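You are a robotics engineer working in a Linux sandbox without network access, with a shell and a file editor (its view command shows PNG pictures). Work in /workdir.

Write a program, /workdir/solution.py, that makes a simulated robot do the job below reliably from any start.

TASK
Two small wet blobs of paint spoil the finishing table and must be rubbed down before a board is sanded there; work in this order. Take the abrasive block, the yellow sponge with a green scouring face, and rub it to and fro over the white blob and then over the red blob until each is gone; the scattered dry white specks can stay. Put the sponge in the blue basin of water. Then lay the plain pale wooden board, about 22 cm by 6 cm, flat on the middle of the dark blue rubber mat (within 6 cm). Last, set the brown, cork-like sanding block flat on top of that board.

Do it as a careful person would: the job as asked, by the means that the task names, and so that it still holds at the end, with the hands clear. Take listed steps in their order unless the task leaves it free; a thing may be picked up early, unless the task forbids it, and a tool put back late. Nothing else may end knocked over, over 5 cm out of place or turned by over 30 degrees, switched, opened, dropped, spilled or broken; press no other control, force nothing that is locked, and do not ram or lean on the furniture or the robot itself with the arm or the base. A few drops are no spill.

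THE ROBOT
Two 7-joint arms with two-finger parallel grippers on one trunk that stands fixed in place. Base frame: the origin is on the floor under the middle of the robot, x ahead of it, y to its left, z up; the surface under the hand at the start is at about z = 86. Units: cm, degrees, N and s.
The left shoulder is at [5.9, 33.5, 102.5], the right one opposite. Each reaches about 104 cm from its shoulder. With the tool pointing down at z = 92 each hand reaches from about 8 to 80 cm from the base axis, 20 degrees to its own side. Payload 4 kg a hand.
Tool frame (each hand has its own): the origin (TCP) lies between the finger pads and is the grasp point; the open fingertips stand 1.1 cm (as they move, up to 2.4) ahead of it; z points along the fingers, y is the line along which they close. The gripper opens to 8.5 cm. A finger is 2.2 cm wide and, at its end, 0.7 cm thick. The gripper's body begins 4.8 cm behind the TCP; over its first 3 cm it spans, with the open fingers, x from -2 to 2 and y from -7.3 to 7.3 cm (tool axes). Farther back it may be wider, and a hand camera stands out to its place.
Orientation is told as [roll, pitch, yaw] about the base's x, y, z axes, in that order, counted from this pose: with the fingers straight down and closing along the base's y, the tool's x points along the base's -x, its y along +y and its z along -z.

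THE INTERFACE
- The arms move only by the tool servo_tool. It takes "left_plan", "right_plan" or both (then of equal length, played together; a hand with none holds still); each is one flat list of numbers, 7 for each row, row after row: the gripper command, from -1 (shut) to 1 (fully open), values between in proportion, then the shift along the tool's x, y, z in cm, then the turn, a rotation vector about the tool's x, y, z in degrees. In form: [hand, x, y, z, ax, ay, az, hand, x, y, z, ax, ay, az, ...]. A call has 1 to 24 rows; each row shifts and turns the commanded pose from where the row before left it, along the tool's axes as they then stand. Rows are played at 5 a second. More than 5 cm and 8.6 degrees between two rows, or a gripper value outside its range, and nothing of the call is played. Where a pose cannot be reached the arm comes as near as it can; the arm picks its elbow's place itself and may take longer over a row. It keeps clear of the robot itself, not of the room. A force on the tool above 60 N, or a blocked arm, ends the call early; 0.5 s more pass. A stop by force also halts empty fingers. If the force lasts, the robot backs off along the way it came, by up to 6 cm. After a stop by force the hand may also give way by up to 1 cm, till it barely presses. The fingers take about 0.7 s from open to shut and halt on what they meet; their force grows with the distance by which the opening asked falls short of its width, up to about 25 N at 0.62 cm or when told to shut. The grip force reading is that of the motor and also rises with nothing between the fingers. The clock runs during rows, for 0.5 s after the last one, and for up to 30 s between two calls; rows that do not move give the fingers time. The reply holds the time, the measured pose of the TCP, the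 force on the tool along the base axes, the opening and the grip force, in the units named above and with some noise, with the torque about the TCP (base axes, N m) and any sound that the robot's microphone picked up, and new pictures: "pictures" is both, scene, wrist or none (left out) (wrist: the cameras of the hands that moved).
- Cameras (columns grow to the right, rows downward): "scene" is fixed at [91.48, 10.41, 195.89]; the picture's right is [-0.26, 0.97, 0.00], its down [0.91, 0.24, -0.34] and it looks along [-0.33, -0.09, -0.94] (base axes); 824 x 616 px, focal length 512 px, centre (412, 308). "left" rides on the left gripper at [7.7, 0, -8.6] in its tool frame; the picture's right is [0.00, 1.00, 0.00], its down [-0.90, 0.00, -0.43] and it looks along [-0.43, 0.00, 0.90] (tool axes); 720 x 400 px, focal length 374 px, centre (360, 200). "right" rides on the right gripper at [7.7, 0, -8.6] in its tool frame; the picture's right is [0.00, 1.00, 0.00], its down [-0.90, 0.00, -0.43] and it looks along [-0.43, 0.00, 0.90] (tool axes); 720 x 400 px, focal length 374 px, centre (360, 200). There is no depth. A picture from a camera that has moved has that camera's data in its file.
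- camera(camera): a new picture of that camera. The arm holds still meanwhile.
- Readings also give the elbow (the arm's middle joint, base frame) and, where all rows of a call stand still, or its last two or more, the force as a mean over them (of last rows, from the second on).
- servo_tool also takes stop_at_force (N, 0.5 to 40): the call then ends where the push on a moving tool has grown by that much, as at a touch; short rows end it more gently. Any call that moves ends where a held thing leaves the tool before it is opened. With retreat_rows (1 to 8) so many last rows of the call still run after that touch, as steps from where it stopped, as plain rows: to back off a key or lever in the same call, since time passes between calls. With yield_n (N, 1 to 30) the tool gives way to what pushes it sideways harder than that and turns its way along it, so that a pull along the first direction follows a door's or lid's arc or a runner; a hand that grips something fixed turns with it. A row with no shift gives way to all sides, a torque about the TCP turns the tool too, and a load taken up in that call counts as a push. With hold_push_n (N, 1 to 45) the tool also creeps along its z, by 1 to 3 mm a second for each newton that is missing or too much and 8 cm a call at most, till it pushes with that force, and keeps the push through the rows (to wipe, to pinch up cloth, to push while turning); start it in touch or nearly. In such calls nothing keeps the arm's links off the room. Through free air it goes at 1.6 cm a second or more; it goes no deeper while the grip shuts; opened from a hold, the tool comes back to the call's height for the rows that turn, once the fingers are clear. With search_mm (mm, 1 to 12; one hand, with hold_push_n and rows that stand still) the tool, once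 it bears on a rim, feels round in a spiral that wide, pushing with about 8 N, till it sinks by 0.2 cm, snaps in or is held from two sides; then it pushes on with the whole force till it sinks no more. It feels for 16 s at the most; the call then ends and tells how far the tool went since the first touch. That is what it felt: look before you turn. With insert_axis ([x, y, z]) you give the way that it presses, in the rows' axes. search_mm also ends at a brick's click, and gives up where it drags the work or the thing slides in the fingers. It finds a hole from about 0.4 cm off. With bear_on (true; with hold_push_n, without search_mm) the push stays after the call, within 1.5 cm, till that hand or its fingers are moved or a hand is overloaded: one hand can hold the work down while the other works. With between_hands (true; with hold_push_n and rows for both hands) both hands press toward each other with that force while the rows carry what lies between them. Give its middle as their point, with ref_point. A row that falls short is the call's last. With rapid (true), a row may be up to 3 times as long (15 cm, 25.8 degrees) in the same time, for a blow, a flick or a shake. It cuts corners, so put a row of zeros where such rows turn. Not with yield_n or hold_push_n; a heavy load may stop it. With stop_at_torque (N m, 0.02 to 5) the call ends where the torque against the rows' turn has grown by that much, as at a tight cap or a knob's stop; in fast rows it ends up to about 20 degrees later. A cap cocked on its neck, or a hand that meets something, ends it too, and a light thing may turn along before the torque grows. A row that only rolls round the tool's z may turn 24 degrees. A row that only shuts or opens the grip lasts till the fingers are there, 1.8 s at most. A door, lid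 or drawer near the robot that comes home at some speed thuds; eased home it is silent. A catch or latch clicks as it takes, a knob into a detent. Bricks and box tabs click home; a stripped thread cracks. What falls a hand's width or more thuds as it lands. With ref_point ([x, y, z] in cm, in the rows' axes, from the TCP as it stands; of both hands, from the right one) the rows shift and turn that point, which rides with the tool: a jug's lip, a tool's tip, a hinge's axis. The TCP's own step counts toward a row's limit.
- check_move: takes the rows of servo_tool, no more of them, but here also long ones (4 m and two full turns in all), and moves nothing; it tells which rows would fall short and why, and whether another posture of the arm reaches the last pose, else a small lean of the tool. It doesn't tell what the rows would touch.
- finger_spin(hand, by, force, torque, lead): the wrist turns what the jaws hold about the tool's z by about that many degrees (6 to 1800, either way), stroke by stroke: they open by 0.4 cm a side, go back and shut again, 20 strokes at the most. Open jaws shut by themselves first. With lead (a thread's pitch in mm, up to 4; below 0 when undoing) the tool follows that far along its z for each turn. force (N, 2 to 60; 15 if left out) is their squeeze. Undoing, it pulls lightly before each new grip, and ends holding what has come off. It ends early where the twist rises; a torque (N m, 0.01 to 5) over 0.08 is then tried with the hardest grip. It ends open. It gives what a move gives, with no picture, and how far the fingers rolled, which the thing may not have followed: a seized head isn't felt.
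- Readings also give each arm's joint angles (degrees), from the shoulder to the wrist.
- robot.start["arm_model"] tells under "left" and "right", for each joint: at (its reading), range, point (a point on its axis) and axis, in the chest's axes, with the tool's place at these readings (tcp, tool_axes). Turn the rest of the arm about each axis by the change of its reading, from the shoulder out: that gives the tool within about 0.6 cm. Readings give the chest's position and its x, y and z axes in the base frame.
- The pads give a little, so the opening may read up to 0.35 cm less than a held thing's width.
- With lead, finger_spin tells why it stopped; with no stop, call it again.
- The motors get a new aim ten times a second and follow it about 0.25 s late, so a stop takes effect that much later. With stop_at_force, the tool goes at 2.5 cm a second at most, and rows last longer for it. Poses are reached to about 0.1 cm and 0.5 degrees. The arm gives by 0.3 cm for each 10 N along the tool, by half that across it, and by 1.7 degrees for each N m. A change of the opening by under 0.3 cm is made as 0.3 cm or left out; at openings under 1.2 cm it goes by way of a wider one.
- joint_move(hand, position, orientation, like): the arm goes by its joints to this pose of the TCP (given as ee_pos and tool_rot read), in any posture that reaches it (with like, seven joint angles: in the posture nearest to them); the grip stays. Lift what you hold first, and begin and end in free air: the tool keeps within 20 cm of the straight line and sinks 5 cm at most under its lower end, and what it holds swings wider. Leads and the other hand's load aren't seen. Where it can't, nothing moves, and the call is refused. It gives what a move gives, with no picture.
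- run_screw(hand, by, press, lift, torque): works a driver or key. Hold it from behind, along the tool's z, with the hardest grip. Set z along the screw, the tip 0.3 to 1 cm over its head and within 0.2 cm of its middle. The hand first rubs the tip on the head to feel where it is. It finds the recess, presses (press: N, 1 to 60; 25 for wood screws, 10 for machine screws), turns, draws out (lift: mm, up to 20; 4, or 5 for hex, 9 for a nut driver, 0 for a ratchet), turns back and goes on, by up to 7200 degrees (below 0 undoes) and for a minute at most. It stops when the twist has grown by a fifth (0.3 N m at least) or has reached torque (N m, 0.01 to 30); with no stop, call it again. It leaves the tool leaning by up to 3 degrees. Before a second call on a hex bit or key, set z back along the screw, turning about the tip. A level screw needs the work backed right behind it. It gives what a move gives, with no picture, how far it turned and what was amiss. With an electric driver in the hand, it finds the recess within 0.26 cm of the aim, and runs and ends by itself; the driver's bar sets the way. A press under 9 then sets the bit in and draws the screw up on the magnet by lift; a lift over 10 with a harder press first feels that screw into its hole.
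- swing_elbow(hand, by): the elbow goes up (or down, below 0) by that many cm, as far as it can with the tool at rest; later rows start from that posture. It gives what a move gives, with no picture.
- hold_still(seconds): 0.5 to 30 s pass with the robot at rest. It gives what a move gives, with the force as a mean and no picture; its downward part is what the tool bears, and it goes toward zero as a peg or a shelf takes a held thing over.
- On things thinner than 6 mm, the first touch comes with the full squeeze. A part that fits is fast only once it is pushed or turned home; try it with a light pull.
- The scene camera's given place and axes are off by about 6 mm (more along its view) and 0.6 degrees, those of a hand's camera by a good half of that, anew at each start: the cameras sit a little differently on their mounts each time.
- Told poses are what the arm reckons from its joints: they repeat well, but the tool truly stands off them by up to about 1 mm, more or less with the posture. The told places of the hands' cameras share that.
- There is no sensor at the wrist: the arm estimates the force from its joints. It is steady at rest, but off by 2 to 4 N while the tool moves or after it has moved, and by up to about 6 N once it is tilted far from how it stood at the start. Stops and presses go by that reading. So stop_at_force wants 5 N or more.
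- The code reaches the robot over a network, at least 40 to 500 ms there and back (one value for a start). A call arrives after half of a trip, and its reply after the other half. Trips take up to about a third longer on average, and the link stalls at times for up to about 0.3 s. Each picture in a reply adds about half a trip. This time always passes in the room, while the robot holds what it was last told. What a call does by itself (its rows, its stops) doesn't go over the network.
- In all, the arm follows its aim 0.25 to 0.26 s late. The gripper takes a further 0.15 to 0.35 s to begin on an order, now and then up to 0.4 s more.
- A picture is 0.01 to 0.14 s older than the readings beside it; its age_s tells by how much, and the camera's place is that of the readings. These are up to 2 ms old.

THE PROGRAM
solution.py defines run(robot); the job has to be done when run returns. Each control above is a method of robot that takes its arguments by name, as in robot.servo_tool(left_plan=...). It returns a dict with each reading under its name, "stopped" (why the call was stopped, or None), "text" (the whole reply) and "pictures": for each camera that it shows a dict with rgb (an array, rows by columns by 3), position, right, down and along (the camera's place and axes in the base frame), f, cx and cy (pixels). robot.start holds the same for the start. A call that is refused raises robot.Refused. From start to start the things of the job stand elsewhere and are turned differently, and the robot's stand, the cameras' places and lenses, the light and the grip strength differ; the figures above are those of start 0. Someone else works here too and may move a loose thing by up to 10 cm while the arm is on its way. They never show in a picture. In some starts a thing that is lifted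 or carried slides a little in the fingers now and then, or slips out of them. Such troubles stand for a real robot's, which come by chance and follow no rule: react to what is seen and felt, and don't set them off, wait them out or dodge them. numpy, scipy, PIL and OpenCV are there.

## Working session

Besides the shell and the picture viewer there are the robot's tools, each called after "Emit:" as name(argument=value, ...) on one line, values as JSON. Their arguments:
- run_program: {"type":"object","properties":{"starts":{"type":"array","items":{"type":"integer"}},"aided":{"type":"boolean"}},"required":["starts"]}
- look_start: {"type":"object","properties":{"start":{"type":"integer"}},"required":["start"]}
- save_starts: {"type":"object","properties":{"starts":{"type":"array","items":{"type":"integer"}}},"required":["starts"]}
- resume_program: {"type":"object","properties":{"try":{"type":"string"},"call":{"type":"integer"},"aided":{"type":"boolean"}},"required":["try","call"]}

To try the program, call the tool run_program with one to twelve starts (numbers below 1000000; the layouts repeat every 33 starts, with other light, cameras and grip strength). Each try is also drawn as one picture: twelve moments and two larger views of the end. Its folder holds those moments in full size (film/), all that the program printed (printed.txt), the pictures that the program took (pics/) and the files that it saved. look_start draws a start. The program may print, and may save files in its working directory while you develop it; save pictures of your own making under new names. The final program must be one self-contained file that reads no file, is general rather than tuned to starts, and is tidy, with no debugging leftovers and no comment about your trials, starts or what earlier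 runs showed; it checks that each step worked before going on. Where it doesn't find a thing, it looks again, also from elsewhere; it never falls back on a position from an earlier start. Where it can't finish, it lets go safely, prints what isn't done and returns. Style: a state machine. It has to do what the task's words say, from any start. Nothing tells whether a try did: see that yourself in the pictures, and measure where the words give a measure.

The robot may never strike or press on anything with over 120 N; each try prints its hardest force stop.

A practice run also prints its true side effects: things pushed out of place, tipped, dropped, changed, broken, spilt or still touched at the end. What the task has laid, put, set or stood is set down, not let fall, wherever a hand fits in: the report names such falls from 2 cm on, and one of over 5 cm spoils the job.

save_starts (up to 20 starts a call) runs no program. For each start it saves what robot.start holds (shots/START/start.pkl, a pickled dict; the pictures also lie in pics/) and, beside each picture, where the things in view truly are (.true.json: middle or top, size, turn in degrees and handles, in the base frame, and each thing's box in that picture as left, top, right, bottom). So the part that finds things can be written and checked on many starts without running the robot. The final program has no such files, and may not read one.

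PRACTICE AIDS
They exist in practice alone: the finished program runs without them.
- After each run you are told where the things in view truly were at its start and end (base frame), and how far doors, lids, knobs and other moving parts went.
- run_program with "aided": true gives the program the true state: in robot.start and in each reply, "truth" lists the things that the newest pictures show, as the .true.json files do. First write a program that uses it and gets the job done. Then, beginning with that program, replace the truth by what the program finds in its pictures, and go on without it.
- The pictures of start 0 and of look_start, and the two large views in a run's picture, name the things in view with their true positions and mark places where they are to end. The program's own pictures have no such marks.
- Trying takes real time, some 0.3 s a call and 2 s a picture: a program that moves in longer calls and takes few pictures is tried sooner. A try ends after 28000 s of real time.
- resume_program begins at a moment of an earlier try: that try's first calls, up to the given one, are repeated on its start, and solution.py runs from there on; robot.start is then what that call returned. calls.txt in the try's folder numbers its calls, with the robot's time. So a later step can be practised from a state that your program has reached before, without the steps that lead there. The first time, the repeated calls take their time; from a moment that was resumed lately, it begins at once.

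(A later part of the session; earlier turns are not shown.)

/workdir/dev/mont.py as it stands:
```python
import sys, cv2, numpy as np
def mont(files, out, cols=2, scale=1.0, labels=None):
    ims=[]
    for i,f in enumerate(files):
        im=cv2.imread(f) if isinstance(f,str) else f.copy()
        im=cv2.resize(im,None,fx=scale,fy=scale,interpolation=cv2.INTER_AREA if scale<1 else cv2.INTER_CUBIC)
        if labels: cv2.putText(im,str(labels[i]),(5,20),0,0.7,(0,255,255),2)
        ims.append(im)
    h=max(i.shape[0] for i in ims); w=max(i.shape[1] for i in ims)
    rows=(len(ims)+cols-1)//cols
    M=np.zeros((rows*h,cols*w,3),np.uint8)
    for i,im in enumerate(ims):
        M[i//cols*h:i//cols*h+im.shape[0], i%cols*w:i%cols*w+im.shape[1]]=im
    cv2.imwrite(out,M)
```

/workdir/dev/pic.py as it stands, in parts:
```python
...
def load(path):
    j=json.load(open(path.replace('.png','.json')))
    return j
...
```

Emit:
run_program(starts=[28,14,1,2,4,5])

```text
start 28: the program ran to its end; ended at 389 s after 196 calls; force stops 0; side effects: none; picture: runs/012_start28/film.png
truly, at the start (base frame, cm): grout sponge middle [82.5, -20.6, 87.6]; water basin middle [64.2, -33.5, 90.0], turned -4.0 degrees; maple offcut middle [73.0, 17.0, 86.9], turned 0.0 degrees; sanding mat middle [38.2, 23.5, 86.2], turned 176.0 degrees; sanding block middle [90.9, -2.8, 87.5], turned -169.0 degrees; pull tray middle [35.0, -28.0, 88.0], turned 0.0 degrees; short brass bar pull middle [32.8, -26.5, 86.9], turned -3.0 degrees; short black bar pull middle [32.9, -31.4, 86.9], turned 1.0 degrees; short nickel bar pull middle [32.8, -36.0, 86.9], turned -1.0 degrees; leveling leg screw middle [35.0, -51.0, 91.1], turned to -360.0 degrees (shut -432.0,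 open 432.0); plinth frame middle [55.0, -57.0, 95.9], turned to -1.0 degrees (shut -1.0, open 1.0)
truly, at the end (base frame, cm): grout sponge middle [64.1, -33.4, 88.0]; water basin middle [64.2, -33.5, 90.0], turned -4.0 degrees; maple offcut middle [70.6, 7.3, 86.9], turned 1.0 degrees; sanding mat middle [38.2, 23.5, 86.2], turned 176.0 degrees; sanding block middle [90.9, -2.8, 87.5], turned -169.0 degrees; spray bottle middle [30.0, 50.0, 99.5], turned 0.0 degrees; short nickel bar pull middle [32.8, -36.0, 86.9], turned -1.0 degrees; plinth frame middle [55.0, -57.0, 95.9], turned to -1.0 degrees (shut -1.0, open 1.0); short black bar pull middle [32.9, -31.4, 86.9], turned 1.0 degrees; pull tray middle [35.0, -28.0, 88.0], turned 0.0 degrees; short brass bar pull middle [32.8, -26.5, 86.9], turned -3.0 degrees; black countertop sample middle [40.1, 63.6, 87.0], turned 3.0 degrees
truly, parts that move: leveling leg screw turns from -432 (shut) to 432 (open) degrees: -360 at the start, -360 to -360 on the way, -360 at the end; plinth frame turns from -1 (shut) to 1 (open) degrees: -1 at the start, -1 to -1 on the way, -1 at the end; caulking gun trigger turns from 0 (shut) to 20 (open) degrees: -0 at the start, -0 to -0 on the way, -0 at the end
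] -> [ 64.  -33.6  21.5]
   #107 STOP stopped in row 6 (right hand): the force on the tool changed by as much as was asked; the commanded pose now lies on the row's line, as far along as the tool got
   #107 touch 90.48 (to 88.83) F[-0.2, -0.5, 1.4]
  trouble: nothing bears the sponge
244 s: dunk_sponge
   #110 scene basin: [ 64.  -33.6  21.5] -> [ 65.  -33.4   0.8]
   #113 hand basin: [ 65.  -33.4   0.8] -> [ 64.1 -33.5  24.6]
   #116 STOP stopped in row 6 (right hand): the force on the tool changed by as much as was asked; the commanded pose now lies on the row's line, as far along as the tool got
   #116 touch 90.45 (to 88.83) F[-0.7, -1.2, 0.9]
   #117 STOP stopped in row 5 (right hand): the force on the tool changed by as much as was asked; the commanded pose now lies on the row's line, as far along as the tool got
   #117 touch 89.91 (to 88.83) F[1.1, -1.1, 6.6]
263 s: check_sponge
   #124 scene sponge: [ 82.9 -20.4 183.6] -> None
267 s: take_board
   #128 hand board: [ 73.1  16.6 180.9] -> [ 73.4  17.  179.7]
   #130 hand board: [ 73.4  17.  179.7] -> [86.  11.7 -0.3]
  trouble: the board is not where it was
278 s: take_board
   #134 scene board: [ 73.4  17.  179.7] -> [70.8  7.   1.9]
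   #137 hand board: [70.8  7.   1.9] -> [ 71.    7.3 181. ]
   #139 hand board: [ 71.    7.3 181. ] -> [64.1  7.2  1.2]
  trouble: the board is not where it was
293 s: take_board
   #146 hand board: [70.8  7.   2. ] -> [ 71.    7.4 180.8]
   #148 hand board: [ 71.    7.4 180.8] -> [84.1  1.4  6.8]
  trouble: the board is not where it was
308 s: take_board
   #155 hand board: [70.8  7.   2. ] -> [70.9  7.3  1.1]
   #157 hand board: [70.9  7.3  1.1] -> [63.8  7.2  1.1]
  trouble: the board is not where it was
323 s: take_board
   #164 hand board: [70.8  7.   1.9] -> [70.9  7.4  1. ]
   #166 hand board: [70.9  7.4  1. ] -> [ 63.6   7.3 179.6]
  trouble: the board is not where it was
338 s: take_board
   #173 hand board: [70.8  7.   2. ] -> [70.9  7.4  1.1]
   #175 hand board: [70.9  7.4  1.1] -> [63.6  7.1  1.3]
  trouble: the board is not where it was
353 s: take_board
   #182 hand board: [70.8  7.   1.9] -> [ 71.    7.4 181.1]
   #184 hand board: [ 71.    7.4 181.1] -> [ 64.    7.2 181.1]
  trouble: the board is not where it was
368 s: take_board
   #191 hand board: [70.8  7.   2. ] -> [70.9  7.4  1.1]
   #193 hand board: [70.9  7.4  1.1] -> [63.5  7.2  1. ]
  trouble: the board is not where it was
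Not done: lay the board on the mat; set the sanding block on the board

start 14: the program ran to its end; ended at 382 s after 151 calls; force stops 1, the hardest at 60 N; side effects: none; picture: runs/012_start14/film.png
truly, at the start (base frame, cm): grout sponge middle [36.6, 5.4, 87.6]; water basin middle [61.3, 28.0, 90.0], turned 154.0 degrees; maple offcut middle [71.4, -30.9, 86.9], turned -102.0 degrees; sanding mat middle [98.3, -12.1, 86.2], turned -95.0 degrees; sanding block middle [34.6, -13.0, 87.5], turned -136.0 degrees; caulking gun trigger middle [42.5, -40.4, 87.8], turned to -0.0 degrees (shut 0.0, open 20.0); caulking gun middle [41.3, -46.3, 88.1], turned 10.0 degrees; tack cloth middle [36.8, 29.6, 86.3], its own corners [[44.0, 38.5, 86.4], [28.4, 36.8, 86.3], [29.8, 21.2, 86.3], [45.4, 22.9, 86.4]], 100% lying open
truly, at the end (base frame, cm): grout sponge middle [62.0, 28.6, 88.0]; water basin middle [61.3, 28.0, 90.0], turned 154.0 degrees; maple offcut middle [71.4, -30.9, 86.9], turned -102.0 degrees; sanding mat middle [98.3, -12.1, 86.2], turned -95.0 degrees; sanding block middle [34.6, -13.0, 87.5], turned -136.0 degrees; caulking gun middle [41.3, -46.3, 88.1], turned 10.0 degrees; caulking gun trigger middle [42.5, -40.4, 87.8], turned to -0.0 degrees (shut 0.0, open 20.0); tack cloth middle [36.8, 29.6, 86.3], its own corners [[44.0, 38.5, 86.4], [28.4, 36.8, 86.3], [29.8, 21.2, 86.3], [45.4, 22.9, 86.4]], 100% lying open; nozzle cap middle [39.9, -69.9, 88.8], turned 10.0 degrees
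truly, parts that move: caulking gun trigger turns from 0 (shut) to 20 (open) degrees: -0 at the start, -0 to -0 on the way, -0 at the end; plinth frame turns from -1 (shut) to 1 (open) degrees: -1 at the start, -1 to -1 on the way, -1 at the end
 as much as was asked; the commanded pose now lies on the row's line, as far along as the tool got
   #96 touch 90.01 (to 88.55) F[0.1, -0.1, 2.3]
235 s: check_sponge
   #103 scene sponge: [ 36.1   5.6 139.6] -> None
240 s: take_board
   #106 STOP stopped in row 5 (right hand): the arm was blocked; the commanded pose is now the measured one
  trouble: stopped in row 5 (right hand): the arm was blocked; the commanded pose is now the measured one
253 s: take_board
   #112 STOP stopped in row 5 (right hand): the arm was blocked (hand on something outside); the commanded pose is now the measured one
  trouble: stopped in row 5 (right hand): the arm was blocked (hand on something outside); the commanded pose is now the measured one
271 s: take_board
   #118 STOP stopped in row 5 (right hand): the force on the tool passed its limit at 60 N (the readings are from after the stop); the commanded pose is now the measured one
  trouble: stopped in row 5 (right hand): the force on the tool passed its limit at 60 N (the readings are from after the stop); the commanded pose is now the measured one
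288 s: take_board
   #124 STOP stopped in row 5 (right hand): the arm was blocked (hand on something outside); the commanded pose is now the measured one
  trouble: stopped in row 5 (right hand): the arm was blocked (hand on something outside); the commanded pose is now the measured one
305 s: take_board
   #130 STOP stopped in row 5 (right hand): the arm was blocked; the commanded pose is now the measured one
  trouble: stopped in row 5 (right hand): the arm was blocked; the commanded pose is now the measured one
323 s: take_board
   #136 STOP stopped in row 5 (right hand): the arm was blocked (hand on something outside); the commanded pose is now the measured one
  trouble: stopped in row 5 (right hand): the arm was blocked (hand on something outside); the commanded pose is now the measured one
340 s: take_board
   #142 STOP stopped in row 5 (right hand): the arm was blocked; the commanded pose is now the measured one
  trouble: stopped in row 5 (right hand): the arm was blocked; the commanded pose is now the measured one
358 s: take_board
   #148 STOP stopped in row 5 (right hand): the arm was blocked (hand on something outside); the commanded pose is now the measured one
  trouble: stopped in row 5 (right hand): the arm was blocked (hand on something outside); the commanded pose is now the measured one
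Not done: lay the board on the mat; set the sanding block on the board

start 1: the program ran to its end; ended at 325 s after 159 calls; force stops 0; side effects: none; picture: runs/012_start1/film.png
truly, at the start (base frame, cm): grout sponge middle [26.1, 16.8, 87.6]; water basin middle [66.5, 18.4, 90.0], turned 176.0 degrees; maple offcut middle [52.0, -22.0, 86.9], turned -180.0 degrees; sanding mat middle [86.5, -23.6, 86.2], turned 111.0 degrees; sanding block middle [25.9, -12.1, 87.5], turned 142.0 degrees; caulking gun trigger middle [37.5, -40.4, 87.8], turned to -0.0 degrees (shut 0.0, open 20.0); caulking gun middle [36.3, -46.2, 88.1], turned 10.0 degrees; tack cloth middle [31.8, 29.7, 86.3], its own corners [[39.0, 38.6, 86.4], [23.3, 36.9, 86.3], [24.8, 21.2, 86.3], [40.4, 22.9, 86.4]], 100% lying open
truly, at the end (base frame, cm): grout sponge middle [66.5, 18.3, 88.0]; water basin middle [66.5, 18.4, 90.0], turned 176.0 degrees; maple offcut middle [86.8, -23.3, 87.3], turned -165.0 degrees; sanding mat middle [86.5, -23.6, 86.2], turned 111.0 degrees; sanding block middle [86.5, -23.0, 89.8], turned 14.0 degrees; caulking gun middle [36.3, -46.2, 88.1], turned 10.0 degrees; caulking gun trigger middle [37.5, -40.4, 87.8], turned to -0.0 degrees (shut 0.0, open 20.0); tack cloth middle [31.8, 29.7, 86.3], its own corners [[39.0, 38.6, 86.4], [23.3, 36.9, 86.3], [24.8, 21.2, 86.3], [40.4, 22.9, 86.4]], 100% lying open; nozzle cap middle [34.9, -69.9, 88.8], turned 10.0 degrees
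truly, parts that move: caulking gun trigger turns from 0 (shut) to 20 (open) degrees: -0 at the start, -0 to -0 on the way, -0 at the end; plinth frame turns from -1 (shut) to 1 (open) degrees: -1 at the start, -1 to -1 on the way, -1 at the end; spray bottle trigger turns from 0 (shut) to 20 (open) degrees: -0 at the start, -0 to -0 on the way, -0 at the end
oints of white paint left
126 s: rub_red
   #56 scene sanding block: [ 25.4 -12.1 142.8] -> None
   #64 press z 89.05 F [0.78, -3.73, 3.58] gf 9.6
  0 points of red paint left
   #81 press z 88.85 F [-0.43, -1.27, 3.93] gf 10.0
  0 points of red paint left
208 s: dunk_sponge
   #93 hand basin: [66.6 18.8  1.9] -> [66.9 18.  14. ]
   #96 STOP stopped in row 5 (left hand): the force on the tool changed by as much as was asked; the commanded pose now lies on the row's line, as far along as the tool got
   #96 touch 90.43 (to 88.55) F[0.3, -0.9, 0.5]
  trouble: nothing bears the sponge
222 s: dunk_sponge
   #99 scene basin: [66.9 18.  14. ] -> None
   #102 hand basin: [66.9 18.  14. ] -> [ 66.7  18.  -15. ]
   #105 STOP stopped in row 6 (left hand): the force on the tool changed by as much as was asked; the commanded pose now lies on the row's line, as far along as the tool got
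   #105 touch 90.36 (to 88.55) F[0.7, -2.2, -0.3]
   #106 STOP stopped in row 6 (left hand): the force on the tool changed by as much as was asked; the commanded pose now lies on the row's line, as far along as the tool got
   #106 touch 89.75 (to 88.55) F[0.8, -4.1, 3.8]
241 s: check_sponge
   #113 scene sponge: [ 26.2  16.4 179.8] -> None
246 s: take_board
   #117 hand board: [ 52.  -21.9 180.4] -> [ 52.  -21.8 179.8]
   #119 hand board: [ 52.  -21.8 179.8] -> [ 52.  -21.8 180.2]
   #121 STOP stopped in row 18 (right hand): the force on the tool changed by as much as was asked; the commanded pose now lies on the row's line, as far along as the tool got
   #121 touch 87.52 (to 86.83) F[-0.5, -1.0, 1.8]
   #123 grip right op 6.39 f 32.3 at [ 51.7 -21.8  88.2 360.2  30. ]
266 s: lay_board
   #129 STOP stopped in row 14 (right hand): the force on the tool changed by as much as was asked; the commanded pose now lies on the row's line, as far along as the tool got
   #129 touch 88.62 (to 87.80) F[0.2, -1.2, 0.5]
279 s: check_board
283 s: take_block
   #139 hand sanding block: [ 25.3 -12.1 142.8] -> [ 25.6 -12.2 141.7]
   #141 hand sanding block: [ 25.6 -12.2 141.7] -> [ 25.7 -12.3 141.9]
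   #145 grip right op 6.21 f 31.5 at [ 25.9 -12.4  88.6 141.9  30. ]
302 s: set_block
   #151 hand board: [ 86.9 -23.1  15.4] -> [ 86.6 -23.   14.6]
   #153 STOP stopped in row 9 (right hand): the force on the tool changed by as much as was asked; the commanded pose now lies on the row's line, as far along as the tool got
   #153 touch 91.47 (to 89.99) F[-1.2, -0.5, 1.4]
320 s: check_block
The job is done.

start 2: the program ran to its end; ended at 387 s after 185 calls; force stops 0; side effects: basin was pushed out of place; picture: runs/012_start2/film.png
truly, at the start (base frame, cm): grout sponge middle [35.8, 18.7, 87.6]; water basin middle [66.0, 22.1, 90.0], turned -8.0 degrees; maple offcut middle [60.7, -19.8, 86.9], turned 88.0 degrees; sanding mat middle [90.0, -15.6, 86.2], turned 85.0 degrees; sanding block middle [30.2, 0.9, 87.5], turned -34.0 degrees; caulking gun trigger middle [37.5, -35.4, 87.8], turned to -0.0 degrees (shut 0.0, open 20.0); caulking gun middle [36.3, -41.2, 88.1], turned 10.0 degrees; tack cloth middle [31.8, 34.7, 86.3], its own corners [[39.0, 43.6, 86.4], [23.3, 41.9, 86.3], [24.8, 26.2, 86.3], [40.4, 27.9, 86.4]], 100% lying open
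truly, at the end (base frame, cm): grout sponge middle [37.2, 18.9, 88.0]; water basin middle [41.4, 19.3, 90.0], turned -23.0 degrees; maple offcut middle [60.7, -19.8, 86.9], turned 88.0 degrees; sanding mat middle [90.0, -15.6, 86.2], turned 85.0 degrees; sanding block middle [30.2, 0.9, 87.5], turned -34.0 degrees; caulking gun middle [36.3, -41.2, 88.1], turned 10.0 degrees; caulking gun trigger middle [37.5, -35.4, 87.8], turned to -0.0 degrees (shut 0.0, open 20.0); tack cloth middle [31.7, 34.7, 86.3], its own corners [[39.0, 43.6, 86.4], [23.3, 41.9, 86.3], [24.8, 26.2, 86.3], [38.6, 29.1, 87.4]], 100% lying open; nozzle cap middle [34.9, -64.9, 88.8], turned 10.0 degrees
truly, parts that move: caulking gun trigger turns from 0 (shut) to 20 (open) degrees: -0 at the start, -0 to -0 on the way, -0 at the end; plinth frame turns from -1 (shut) to 1 (open) degrees: -1 at the start, -1 to -1 on the way, -1 at the end
tool changed by as much as was asked; the commanded pose now lies on the row's line, as far along as the tool got
   #94 touch 90.29 (to 88.55) F[-1.2, -0.2, 0.1]
  trouble: nothing bears the sponge
223 s: dunk_sponge
   #97 scene basin: [66.  21.8 -7. ] -> None
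   #100 hand basin: [66.  21.8 -7. ] -> None
   #101 scene basin: [66.  21.8 -7. ] -> None
   #104 STOP stopped in row 6 (left hand): the force on the tool changed by as much as was asked; the commanded pose now lies on the row's line, as far along as the tool got
   #104 touch 90.22 (to 88.55) F[0.4, 1.4, 1.9]
  trouble: nothing bears the sponge
   #108 STOP stopped in row 12 (left hand): the force on the tool changed by as much as was asked; the commanded pose now lies on the row's line, as far along as the tool got
   #108 touch 90.31 (to 88.25) F[1.0, 2.1, -1.3]
246 s: check_sponge
   #113 scene basin: [66.  21.8 -7. ] -> None
   #113 scene sponge: [35.7 18.4 -5.2] -> None
252 s: take_board
   #117 hand board: [ 60.7 -19.5  89.2] -> [ 60.9 -20.1  88.7]
   #119 hand board: [ 60.9 -20.1  88.7] -> [ 61.1 -11.8  88.1]
  trouble: the board is not where it was
263 s: take_board
   #126 hand board: [ 60.6 -19.5  89. ] -> [ 60.9 -20.1  88.7]
   #128 hand board: [ 60.9 -20.1  88.7] -> [ 61.1 -11.9  88.5]
  trouble: the board is not where it was
280 s: take_board
   #135 hand board: [ 60.6 -19.5  89. ] -> [ 60.9 -20.1  88.7]
   #137 hand board: [ 60.9 -20.1  88.7] -> [ 61.1 -11.9  88.4]
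  trouble: the board is not where it was
296 s: take_board
   #144 hand board: [ 60.6 -19.5  89. ] -> [ 60.9 -20.1  88.4]
   #146 hand board: [ 60.9 -20.1  88.4] -> [ 61.1 -11.8  88.1]
  trouble: the board is not where it was
313 s: take_board
   #153 hand board: [ 60.6 -19.5  89.1] -> [ 60.9 -20.1  88.6]
   #155 hand board: [ 60.9 -20.1  88.6] -> [ 61.1 -11.9  88.4]
  trouble: the board is not where it was
330 s: take_board
   #162 hand board: [ 60.7 -19.5  89.2] -> [ 60.9 -20.1  88.5]
   #164 hand board: [ 60.9 -20.1  88.5] -> [ 61.1 -11.9  88.9]
  trouble: the board is not where it was
347 s: take_board
   #171 hand board: [ 60.7 -19.5  89.3] -> [ 60.9 -20.1  88.2]
   #173 hand board: [ 60.9 -20.1  88.2] -> [ 61.1 -11.9  88.5]
  trouble: the board is not where it was
363 s: take_board
   #180 hand board: [ 60.6 -19.5  89. ] -> [ 60.9 -20.1  88.6]
   #182 hand board: [ 60.9 -20.1  88.6] -> [ 61.  -11.9  89.4]
  trouble: the board is not where it was
Not done: lay the board on the mat; set the sanding block on the board

start 4: the program ran to its end; ended at 386 s after 165 calls; force stops 0; side effects: basin was pushed out of place; tack cloth was pushed out of place; picture: runs/012_start4/film.png
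truly, at the start (base frame, cm): grout sponge middle [35.7, 13.6, 87.6]; water basin middle [59.1, 24.9, 90.0], turned -172.0 degrees; maple offcut middle [57.0, -22.0, 86.9], turned 180.0 degrees; sanding mat middle [90.0, -14.6, 86.2], turned 71.0 degrees; sanding block middle [29.6, -3.7, 87.5], turned 127.0 degrees; tack cloth middle [36.8, 29.6, 86.3], its own corners [[44.0, 38.5, 86.4], [28.4, 36.8, 86.3], [29.8, 21.2, 86.3], [45.4, 22.9, 86.4]], 100% lying open; caulking gun trigger middle [42.5, -40.4, 87.8], turned to -0.0 degrees (shut 0.0, open 20.0)
truly, at the end (base frame, cm): grout sponge middle [35.7, 13.5, 88.0]; water basin middle [40.1, 15.5, 90.0], turned 161.0 degrees; maple offcut middle [89.9, -14.5, 87.3], turned -165.0 degrees; sanding mat middle [90.0, -14.6, 86.2], turned 71.0 degrees; sanding block middle [89.9, -13.7, 89.8], turned 15.0 degrees; caulking gun middle [41.3, -46.3, 88.1], turned 10.0 degrees; caulking gun trigger middle [42.5, -40.4, 87.8], turned to -0.0 degrees (shut 0.0, open 20.0); tack cloth middle [30.9, 31.2, 86.1], its own corners [[42.3, 32.5, 86.4], [30.0, 42.2, 86.3], [22.0, 30.2, 82.4], [31.9, 20.8, 86.5]], 100% lying open; nozzle cap middle [39.9, -69.9, 88.8], turned 10.0 degrees
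truly, parts that move: caulking gun trigger turns from 0 (shut) to 20 (open) degrees: -0 at the start, -0 to -0 on the way, -0 at the end; plinth frame turns from -1 (shut) to 1 (open) degrees: -1 at the start, -1 to -1 on the way, -1 at the end; spray bottle trigger turns from 0 (shut) to 20 (open) degrees: -0 at the start, -0 to -0 on the way, -0 at the end
se now lies on the row's line, as far along as the tool got
   #90 touch 90.14 (to 88.55) F[-0.4, -0.1, 3.3]
  trouble: nothing bears the sponge
240 s: dunk_sponge
   #93 scene basin: [58.6 24.7 11.8] -> [59.8 25.3 21.7]
   #96 hand basin: [59.8 25.3 21.7] -> None
   #100 STOP stopped in row 6 (left hand): the force on the tool changed by as much as was asked; the commanded pose now lies on the row's line, as far along as the tool got
   #100 touch 90.13 (to 88.55) F[-0.1, 0.1, 2.7]
  trouble: nothing bears the sponge
256 s: dunk_sponge
   #103 scene basin: [59.7 25.3 16.9] -> None
   #106 hand basin: [59.7 25.3 16.9] -> None
   #110 STOP stopped in row 7 (left hand): the force on the tool changed by as much as was asked; the commanded pose now lies on the row's line, as far along as the tool got
   #110 touch 90.06 (to 88.55) F[0.4, 0.2, 3.3]
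  trouble: nothing bears the sponge
   #114 STOP stopped in row 6 (left hand): the force on the tool changed by as much as was asked; the commanded pose now lies on the row's line, as far along as the tool got
   #114 touch 91.81 (to 88.25) F[0.8, 1.8, 1.7]
282 s: check_sponge
   #119 scene basin: [59.8 25.3 10.9] -> None
   #119 scene sponge: [ 35.6  13.7 103. ] -> None
287 s: take_board
   #123 hand board: [ 56.7 -21.7  -0.2] -> [ 57.4 -21.7 180.4]
   #125 hand board: [ 57.4 -21.7 180.4] -> [ 57.2 -21.7   0.1]
   #127 STOP stopped in row 17 (right hand): the force on the tool changed by as much as was asked; the commanded pose now lies on the row's line, as far along as the tool got
   #127 touch 87.54 (to 86.88) F[1.6, -0.9, 1.3]
   #129 grip right op 6.41 f 22.7 at [ 56.9 -21.7  88.1   0.1  40. ]
312 s: lay_board
   #135 STOP stopped in row 14 (right hand): the force on the tool changed by as much as was asked; the commanded pose now lies on the row's line, as far along as the tool got
   #135 touch 88.56 (to 87.79) F[0.3, -0.7, -0.6]
329 s: check_board
334 s: take_block
   #145 hand sanding block: [ 28.9  -3.  127.3] -> [ 29.   -3.8 127.2]
   #147 hand sanding block: [ 29.   -3.8 127.2] -> [ 29.1  -3.8 126.9]
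   #151 grip right op 6.19 f 23.4 at [ 29.3  -4.1  88.6 126.9  40. ]
357 s: set_block
   #157 hand board: [ 89.9 -14.3  14.4] -> [ 90.2 -13.8  15.1]
   #159 STOP stopped in row 10 (right hand): the force on the tool changed by as much as was asked; the commanded pose now lies on the row's line, as far along as the tool got
   #159 touch 90.90 (to 89.98) F[1.5, 0.1, -0.9]
380 s: check_block
The job is done.

start 5: the program ran to its end; ended at 334 s after 149 calls; force stops 0; side effects: none; picture: runs/012_start5/film.png
truly, at the start (base frame, cm): grout sponge middle [24.4, 12.9, 87.6]; water basin middle [64.8, 28.2, 90.0], turned -12.0 degrees; maple offcut middle [70.3, -20.6, 86.9], turned -104.0 degrees; sanding mat middle [90.6, -11.7, 86.2], turned 94.0 degrees; sanding block middle [26.0, -5.8, 87.5], turned 110.0 degrees; tack cloth middle [31.8, 34.6, 86.3], its own corners [[39.0, 43.6, 86.4], [23.4, 41.9, 86.3], [24.8, 26.2, 86.3], [40.4, 27.9, 86.4]], 100% lying open; caulking gun trigger middle [37.5, -35.4, 87.8], turned to -0.0 degrees (shut 0.0, open 20.0); caulking gun middle [36.3, -41.3, 88.1], turned 10.0 degrees
truly, at the end (base frame, cm): grout sponge middle [64.2, 28.5, 88.0]; water basin middle [64.8, 28.2, 90.0], turned -12.0 degrees; maple offcut middle [91.0, -11.1, 87.3], turned -149.0 degrees; sanding mat middle [90.6, -11.7, 86.2], turned 94.0 degrees; sanding block middle [91.0, -11.2, 89.8], turned 31.0 degrees; caulking gun middle [36.3, -41.3, 88.1], turned 10.0 degrees; caulking gun trigger middle [37.5, -35.4, 87.8], turned to -0.0 degrees (shut 0.0, open 20.0); tack cloth middle [31.8, 34.6, 86.3], its own corners [[39.0, 43.6, 86.4], [23.4, 41.9, 86.3], [24.8, 26.2, 86.3], [40.4, 27.9, 86.4]],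 100% lying open; nozzle cap middle [34.9, -64.9, 88.8], turned 10.0 degrees
truly, parts that move: caulking gun trigger turns from 0 (shut) to 20 (open) degrees: -0 at the start, -0 to -0 on the way, -0 at the end; plinth frame turns from -1 (shut) to 1 (open) degrees: -1 at the start, -1 to -1 on the way, -1 at the end
-0.08, 0.65, 6.59] gf 9.1
  0 points of white paint left
127 s: rub_red
   #54 press z 89.30 F [-2.5, -0.8, 6.5] gf 8.9
  0 points of red paint left
   #73 press z 88.65 F [2.02, -0.83, 10.74] gf 10.5
  0 points of red paint left
212 s: dunk_sponge
   #85 hand basin: [64.9 28.6 13. ] -> [64.5 28.4  3.5]
   #88 STOP stopped in row 6 (left hand): the force on the tool changed by as much as was asked; the commanded pose now lies on the row's line, as far along as the tool got
   #88 touch 90.27 (to 88.55) F[-2.8, -0.5, 3.2]
   #89 STOP stopped in row 5 (left hand): the force on the tool changed by as much as was asked; the commanded pose now lies on the row's line, as far along as the tool got
   #89 touch 89.84 (to 88.55) F[-0.2, -0.9, 7.5]
234 s: check_sponge
   #96 scene sponge: [24.1 13.2 48.1] -> None
241 s: take_board
   #100 hand board: [ 70.7 -19.9  76.2] -> [ 70.3 -20.3  75.9]
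   #102 hand board: [ 70.3 -20.3  75.9] -> [ 70.3 -20.4  75.9]
   #104 STOP stopped in row 17 (right hand): the force on the tool changed by as much as was asked; the commanded pose now lies on the row's line, as far along as the tool got
   #104 touch 87.50 (to 86.88) F[-1.1, 0.5, 2.5]
   #106 grip right op 6.41 f 37.4 at [ 70.2 -20.7  88.1  75.9  40. ]
262 s: lay_board
   #112 STOP stopped in row 8 (right hand): the force on the tool changed by as much as was asked; the commanded pose now lies on the row's line, as far along as the tool got
   #112 touch 90.58 (to 87.79) F[-2.3, -3.2, -0.7]
  trouble: nothing bears the board
274 s: lay_board
   #119 STOP stopped in row 14 (right hand): the force on the tool changed by as much as was asked; the commanded pose now lies on the row's line, as far along as the tool got
   #119 touch 88.49 (to 87.79) F[-1.7, -1.0, 4.0]
284 s: check_board
   #125 scene board: [ 90.8 -11.2  30.9] -> [ 91.3 -10.2  31.6]
289 s: take_block
   #129 hand sanding block: [ 26.   -5.6 110.6] -> [ 25.8  -5.7 109.9]
   #131 hand sanding block: [ 25.8  -5.7 109.9] -> [ 25.8  -5.7 110.1]
   #135 grip right op 6.19 f 37.8 at [ 26.   -6.1  88.6 110.1  40. ]
310 s: set_block
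   #141 hand board: [ 91.3 -10.2  31.3] -> [ 91.1 -11.1  30.6]
   #143 STOP stopped in row 10 (right hand): the force on the tool changed by as much as was asked; the commanded pose now lies on the row's line, as far along as the tool got
   #143 touch 90.89 (to 89.98) F[-0.1, -1.3, 2.1]
329 s: check_block
   #149 scene sanding block: [ 90.8 -11.3  30.6] -> [ 91.3 -10.2  31.2]
The job is done.
```

```bash
cd /workdir && ls runs/012_start14/pics | grep png | tr '\n' ' '; ls runs/012_start14/film;  ls runs/012_start2/pics | grep png | tr '\n' ' '; ls runs/012_start28/pics | grep png | tr '\n' ' '; python3 - <<'E'
import json
for t in json.load(open('/workdir/shots/14/pics/000_scene.true.json'))['things']: print({k:v for k,v in t.items() if k in('name','centre','size','yaw','foot_top_z')})
E
```

```text
000_left.png 000_right.png 000_scene.png 005_scene.png 009_right.png 013_scene.png 017_left.png 019_left.png 026_scene.png 049_left.png 072_left.png 073_scene.png 095_left.png 116_left.png 117_scene.png 120_left.png 131_scene.png 132_scene.png 139_scene.png 146_scene.png 153_scene.png 160_scene.png 167_scene.png 174_scene.png 180_scene.png 00_0s.png
01_19s.png
02_47s.png
03_70s.png
04_92s.png
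05_126s.png
06_175s.png
07_215s.png
08_255s.png
09_293s.png
10_346s.png
11_382s.png
000_left.png 000_right.png 000_scene.png 005_scene.png 009_left.png 013_scene.png 016_left.png 019_left.png 026_scene.png 048_left.png 066_left.png 067_scene.png 085_left.png 101_left.png 102_scene.png 105_left.png 106_scene.png 113_scene.png 116_left.png 123_scene.png 126_left.png 127_scene.png 140_scene.png 141_scene.png 144_right.png 146_right.png 151_scene.png 154_right.png 156_right.png 161_scene.png 164_right.png 166_right.png 171_scene.png 174_right.png 176_right.png 181_scene.png 184_right.png 186_right.png 190_scene.png 193_right.png 195_right.png 199_scene.png 202_right.png 204_right.png 208_scene.png 211_right.png 213_right.png 000_left.png 000_right.png 000_scene.png 005_scene.png 009_left.png 013_scene.png 016_right.png 019_right.png 026_scene.png 044_right.png 065_right.png 087_right.png 088_scene.png 110_right.png 128_right.png 129_scene.png 132_right.png 139_scene.png 142_right.png 154_scene.png 155_scene.png 158_left.png 160_left.png 165_scene.png 168_left.png 170_left.png 175_scene.png 178_left.png 180_left.png 184_scene.png 187_left.png 189_left.png 193_scene.png 196_left.png 198_left.png 202_scene.png 205_left.png 207_left.png 211_scene.png 214_left.png 216_left.png 220_scene.png 223_left.png 225_left.png {'name': 'grout sponge', 'centre': [36.6, 5.4, 87.6]}
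{'name': 'water basin', 'centre': [61.3, 28.0, 90.0], 'size': [22.4, 21.8, 8.1], 'yaw': 154.0, 'foot_top_z': [86.0, 94.1]}
{'name': 'maple offcut', 'centre': [71.4, -30.9, 86.9], 'size': [22.0, 6.4, 1.9], 'yaw': -102.0, 'foot_top_z': [86.0, 87.9]}
{'name': 'sanding mat', 'centre': [98.3, -12.1, 86.2], 'size': [42.0, 24.0, 0.4], 'yaw': -95.0, 'foot_top_z': [86.0, 86.4]}
{'name': 'sanding block', 'centre': [34.6, -13.0, 87.5], 'size': [11.0, 6.2, 3.0], 'yaw': -136.0, 'foot_top_z': [86.0, 89.0]}
{'name': 'caulking gun trigger', 'centre': [42.5, -40.4, 87.8]}
{'name': 'caulking gun', 'centre': [41.3, -46.3, 88.1], 'size': [5.4, 16.5, 46.5], 'yaw': 10.0, 'foot_top_z': [84.4, 91.8]}
{'name': 'tack cloth', 'centre': [36.8, 29.6, 86.3]}
```

View /workdir/runs/012_start14/film.png

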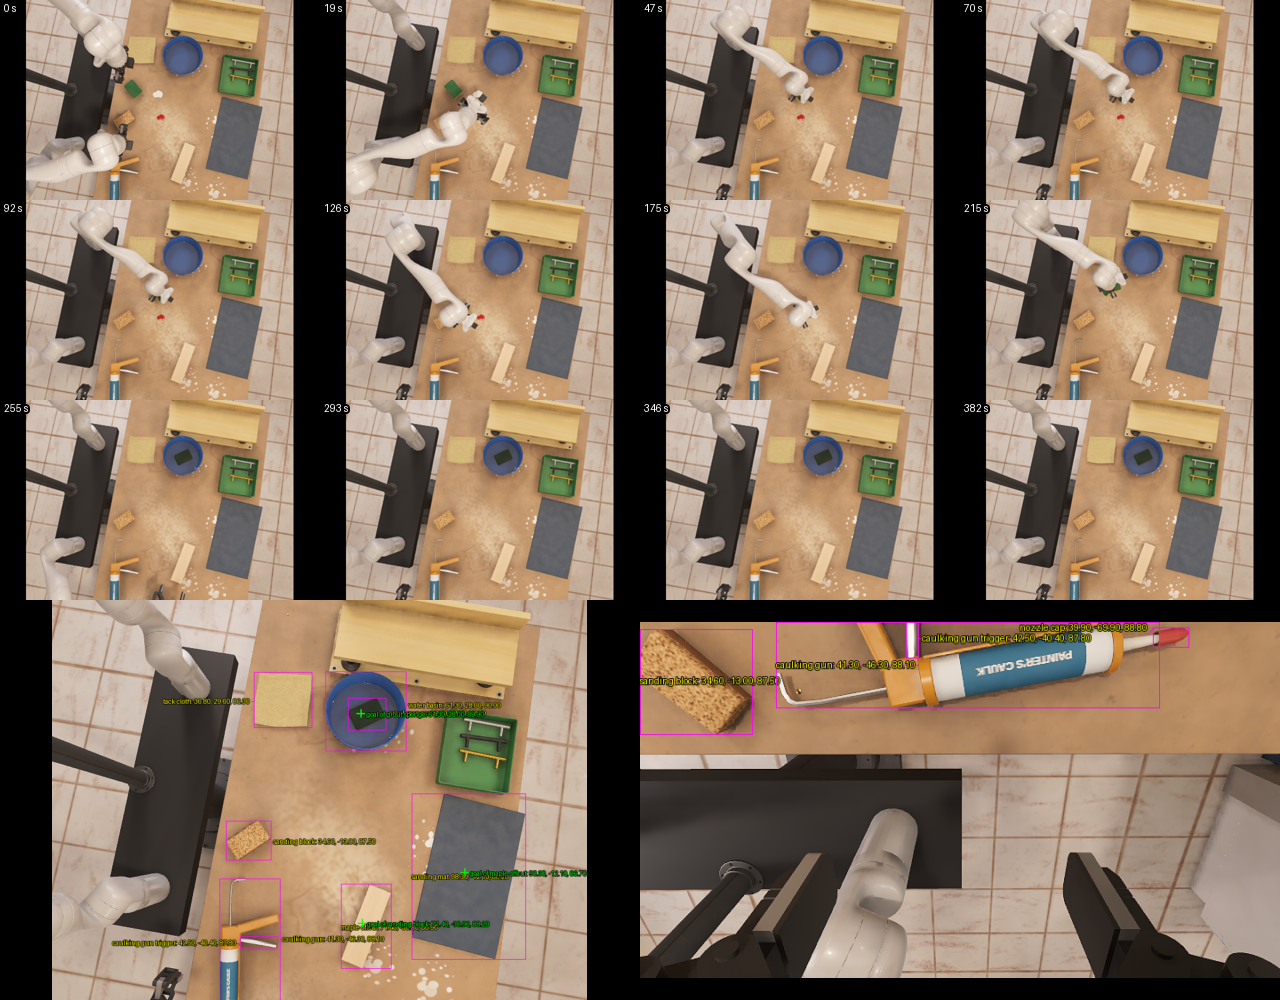

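```bash
cd /workdir && python3 - <<'E'
import sys,json; sys.path.insert(0,'dev')
from mont import mont
for i in (0,1,2,3,4,5,6,7,14,28):
    j=json.load(open(f'shots/{i}/pics/000_scene.json')); print(i,j['position'],j['along'],j['f'])
names=set()
for i in range(40):
    for c in ('scene','left','right'):
        for t in json.load(open(f'shots/{i}/pics/000_{c}.true.json'))['things']:
            if t['name'] not in names: names.add(t['name']); print(i,{k:v for k,v in t.items() if k in('name','centre','size','yaw','foot_top_z')})
mont([f'shots/{i}/pics/000_scene.png' for i in (0,3,5,7)],'view/a.png',2)
E
```

```text
0 [91.48, 10.41, 195.89] [-0.3275, -0.0866, -0.9409] 512.1
1 [81.25, 6.67, 205.26] [-0.2481, -0.118, -0.9615] 529.7
2 [75.67, 30.21, 197.3] [-0.2128, -0.2066, -0.955] 678.2
3 [75.6, -10.9, 202.46] [-0.2471, 0.1832, -0.9515] 581.8
4 [110.55, 9.1, 230.9] [-0.3598, -0.0742, -0.9301] 657.0
5 [87.01, -15.01, 199.26] [-0.3204, 0.2192, -0.9216] 556.1
6 [74.14, -17.85, 200.29] [-0.1907, 0.1985, -0.9614] 524.0
7 [64.33, 24.03, 200.11] [-0.1596, -0.2268, -0.9608] 698.9
14 [55.69, -10.25, 206.28] [-0.0167, 0.0965, -0.9952] 632.9
28 [74.61, -0.81, 203.16] [-0.1444, -0.0495, -0.9883] 696.6
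0 {'name': 'grout sponge', 'centre': [37.1, 2.9, 87.6]}
0 {'name': 'water basin', 'centre': [63.9, 28.3, 90.0], 'size': [22.4, 21.8, 8.1], 'yaw': -4.0, 'foot_top_z': [86.0, 94.1]}
0 {'name': 'maple offcut', 'centre': [59.8, -21.8, 86.9], 'size': [22.0, 6.4, 1.9], 'yaw': -120.0, 'foot_top_z': [86.0, 87.9]}
0 {'name': 'sanding mat', 'centre': [87.0, -11.5, 86.2], 'size': [42.0, 24.0, 0.4], 'yaw': 102.0, 'foot_top_z': [86.0, 86.4]}
0 {'name': 'sanding block', 'centre': [34.2, -7.4, 87.5], 'size': [11.0, 6.2, 3.0], 'yaw': 0.0, 'foot_top_z': [86.0, 89.0]}
0 {'name': 'caulking gun trigger', 'centre': [37.5, -30.4, 87.8]}
0 {'name': 'tack cloth', 'centre': [31.8, 39.6, 86.3]}
0 {'name': 'caulking gun', 'centre': [36.3, -36.3, 88.1], 'size': [5.4, 16.5, 46.5], 'yaw': 10.0, 'foot_top_z': [84.4, 91.8]}
11 {'name': 'plinth frame', 'centre': [70.1, 46.9, 95.9]}
28 {'name': 'pull tray', 'centre': [35.0, -28.0, 88.0], 'size': [20.0, 22.0, 4.0], 'yaw': 0.0, 'foot_top_z': [86.0, 90.0]}
28 {'name': 'short brass bar pull', 'centre': [32.8, -26.5, 86.9], 'size': [13.6, 3.8, 1.2], 'yaw': -3.0, 'foot_top_z': [86.3, 87.6]}
28 {'name': 'short black bar pull', 'centre': [32.9, -31.4, 86.9], 'size': [13.6, 3.8, 1.2], 'yaw': 1.0, 'foot_top_z': [86.3, 87.6]}
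28 {'name': 'short nickel bar pull', 'centre': [32.8, -36.0, 86.9], 'size': [13.6, 3.8, 1.2], 'yaw': -1.0, 'foot_top_z': [86.3, 87.6]}
28 {'name': 'leveling leg screw', 'centre': [35.0, -51.0, 91.1]}
```

View /workdir/view/a.png

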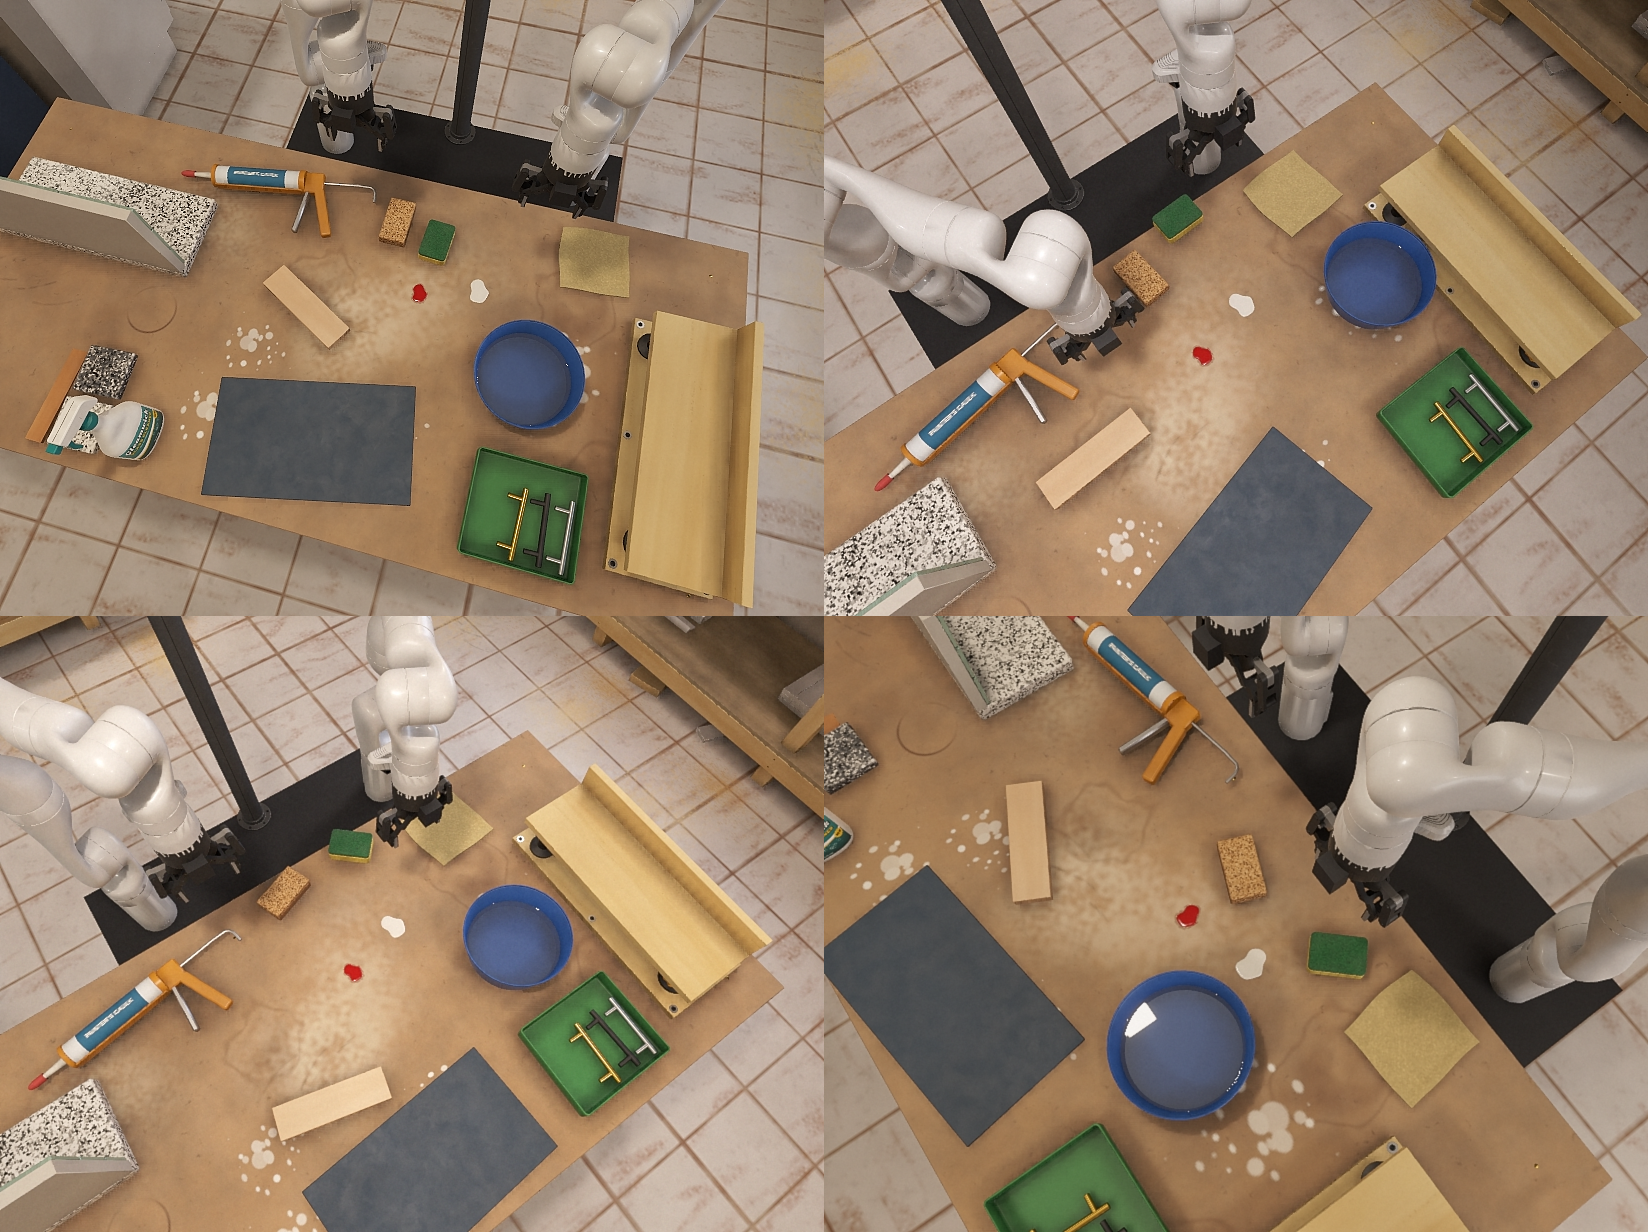

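```bash
cd /workdir && python3 - <<'E'
import sys,json,numpy as np
def ray(i,u,v):
    j=json.load(open(f'shots/{i}/pics/000_scene.json'))
    return np.array(j['position']),np.array(j['along'])+((u-j['cx'])*np.array(j['right'])+(v-j['cy'])*np.array(j['down']))/j['f']
def foot(i,u,v,z=86):
    p,d=ray(i,u,v); return p+d*(z-p[2])/d[2]
def top(i,f,u,v):
    p,d=ray(i,u,v); t=np.dot(f[:2]-p[:2],d[:2])/np.dot(d[:2],d[:2]); return p+t*d
f=foot(0,185,273); print('wall',f,top(0,f,129,213),'granite corner',foot(0,215,199,89))
f=foot(3,995-824,567); print('wall',f,top(3,f,918-824,578))
f=foot(5,137,1165-616); print('wall',f,top(5,f,68,1160-616))
print('plinth',foot(0,637,320),foot(0,608,572),foot(0,657,313,100), foot(0,755,323,106))
print('bottle',foot(0,150,432))
print('table',foot(0,748,253),foot(0,57,99),foot(0,0,445))
E
```

```text
wall [ 58.3935813  -53.24292184  86.        ] [ 57.72309768 -52.88533705 112.37912547] granite corner [ 39.46976756 -52.30243427  89.        ]
wall [ 59.17725036 -53.89016007  86.        ] [ 57.7927145  -53.30879898 113.01390756]
wall [ 58.94768954 -58.08145822  86.        ] [ 58.18466717 -57.56460764 108.99977644]
plinth [43.00754968 50.22948558 86.        ] [95.77064115 50.54995028 86.        ] [ 46.69867752  48.82743422 100.        ] [ 46.84585653  64.10849269 106.        ]
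bottle [ 94.01226875 -45.77232944  86.        ]
table [19.44137302 73.81507169 86.        ] [  20.08749318 -106.64494358   86.        ] [104.43015046 -74.8220998   86.        ]
```

```bash
cd /workdir && python3 -c "
import sys; sys.path.insert(0,'dev')
from mont import mont
a='runs/012_start28/pics/';b='runs/012_start2/pics/'
mont([a+'160_left.png',a+'170_left.png',b+'144_right.png',b+'146_right.png',b+'105_left.png',b+'116_left.png'],'view/a.png',2)"
```

```text
(no output)
```

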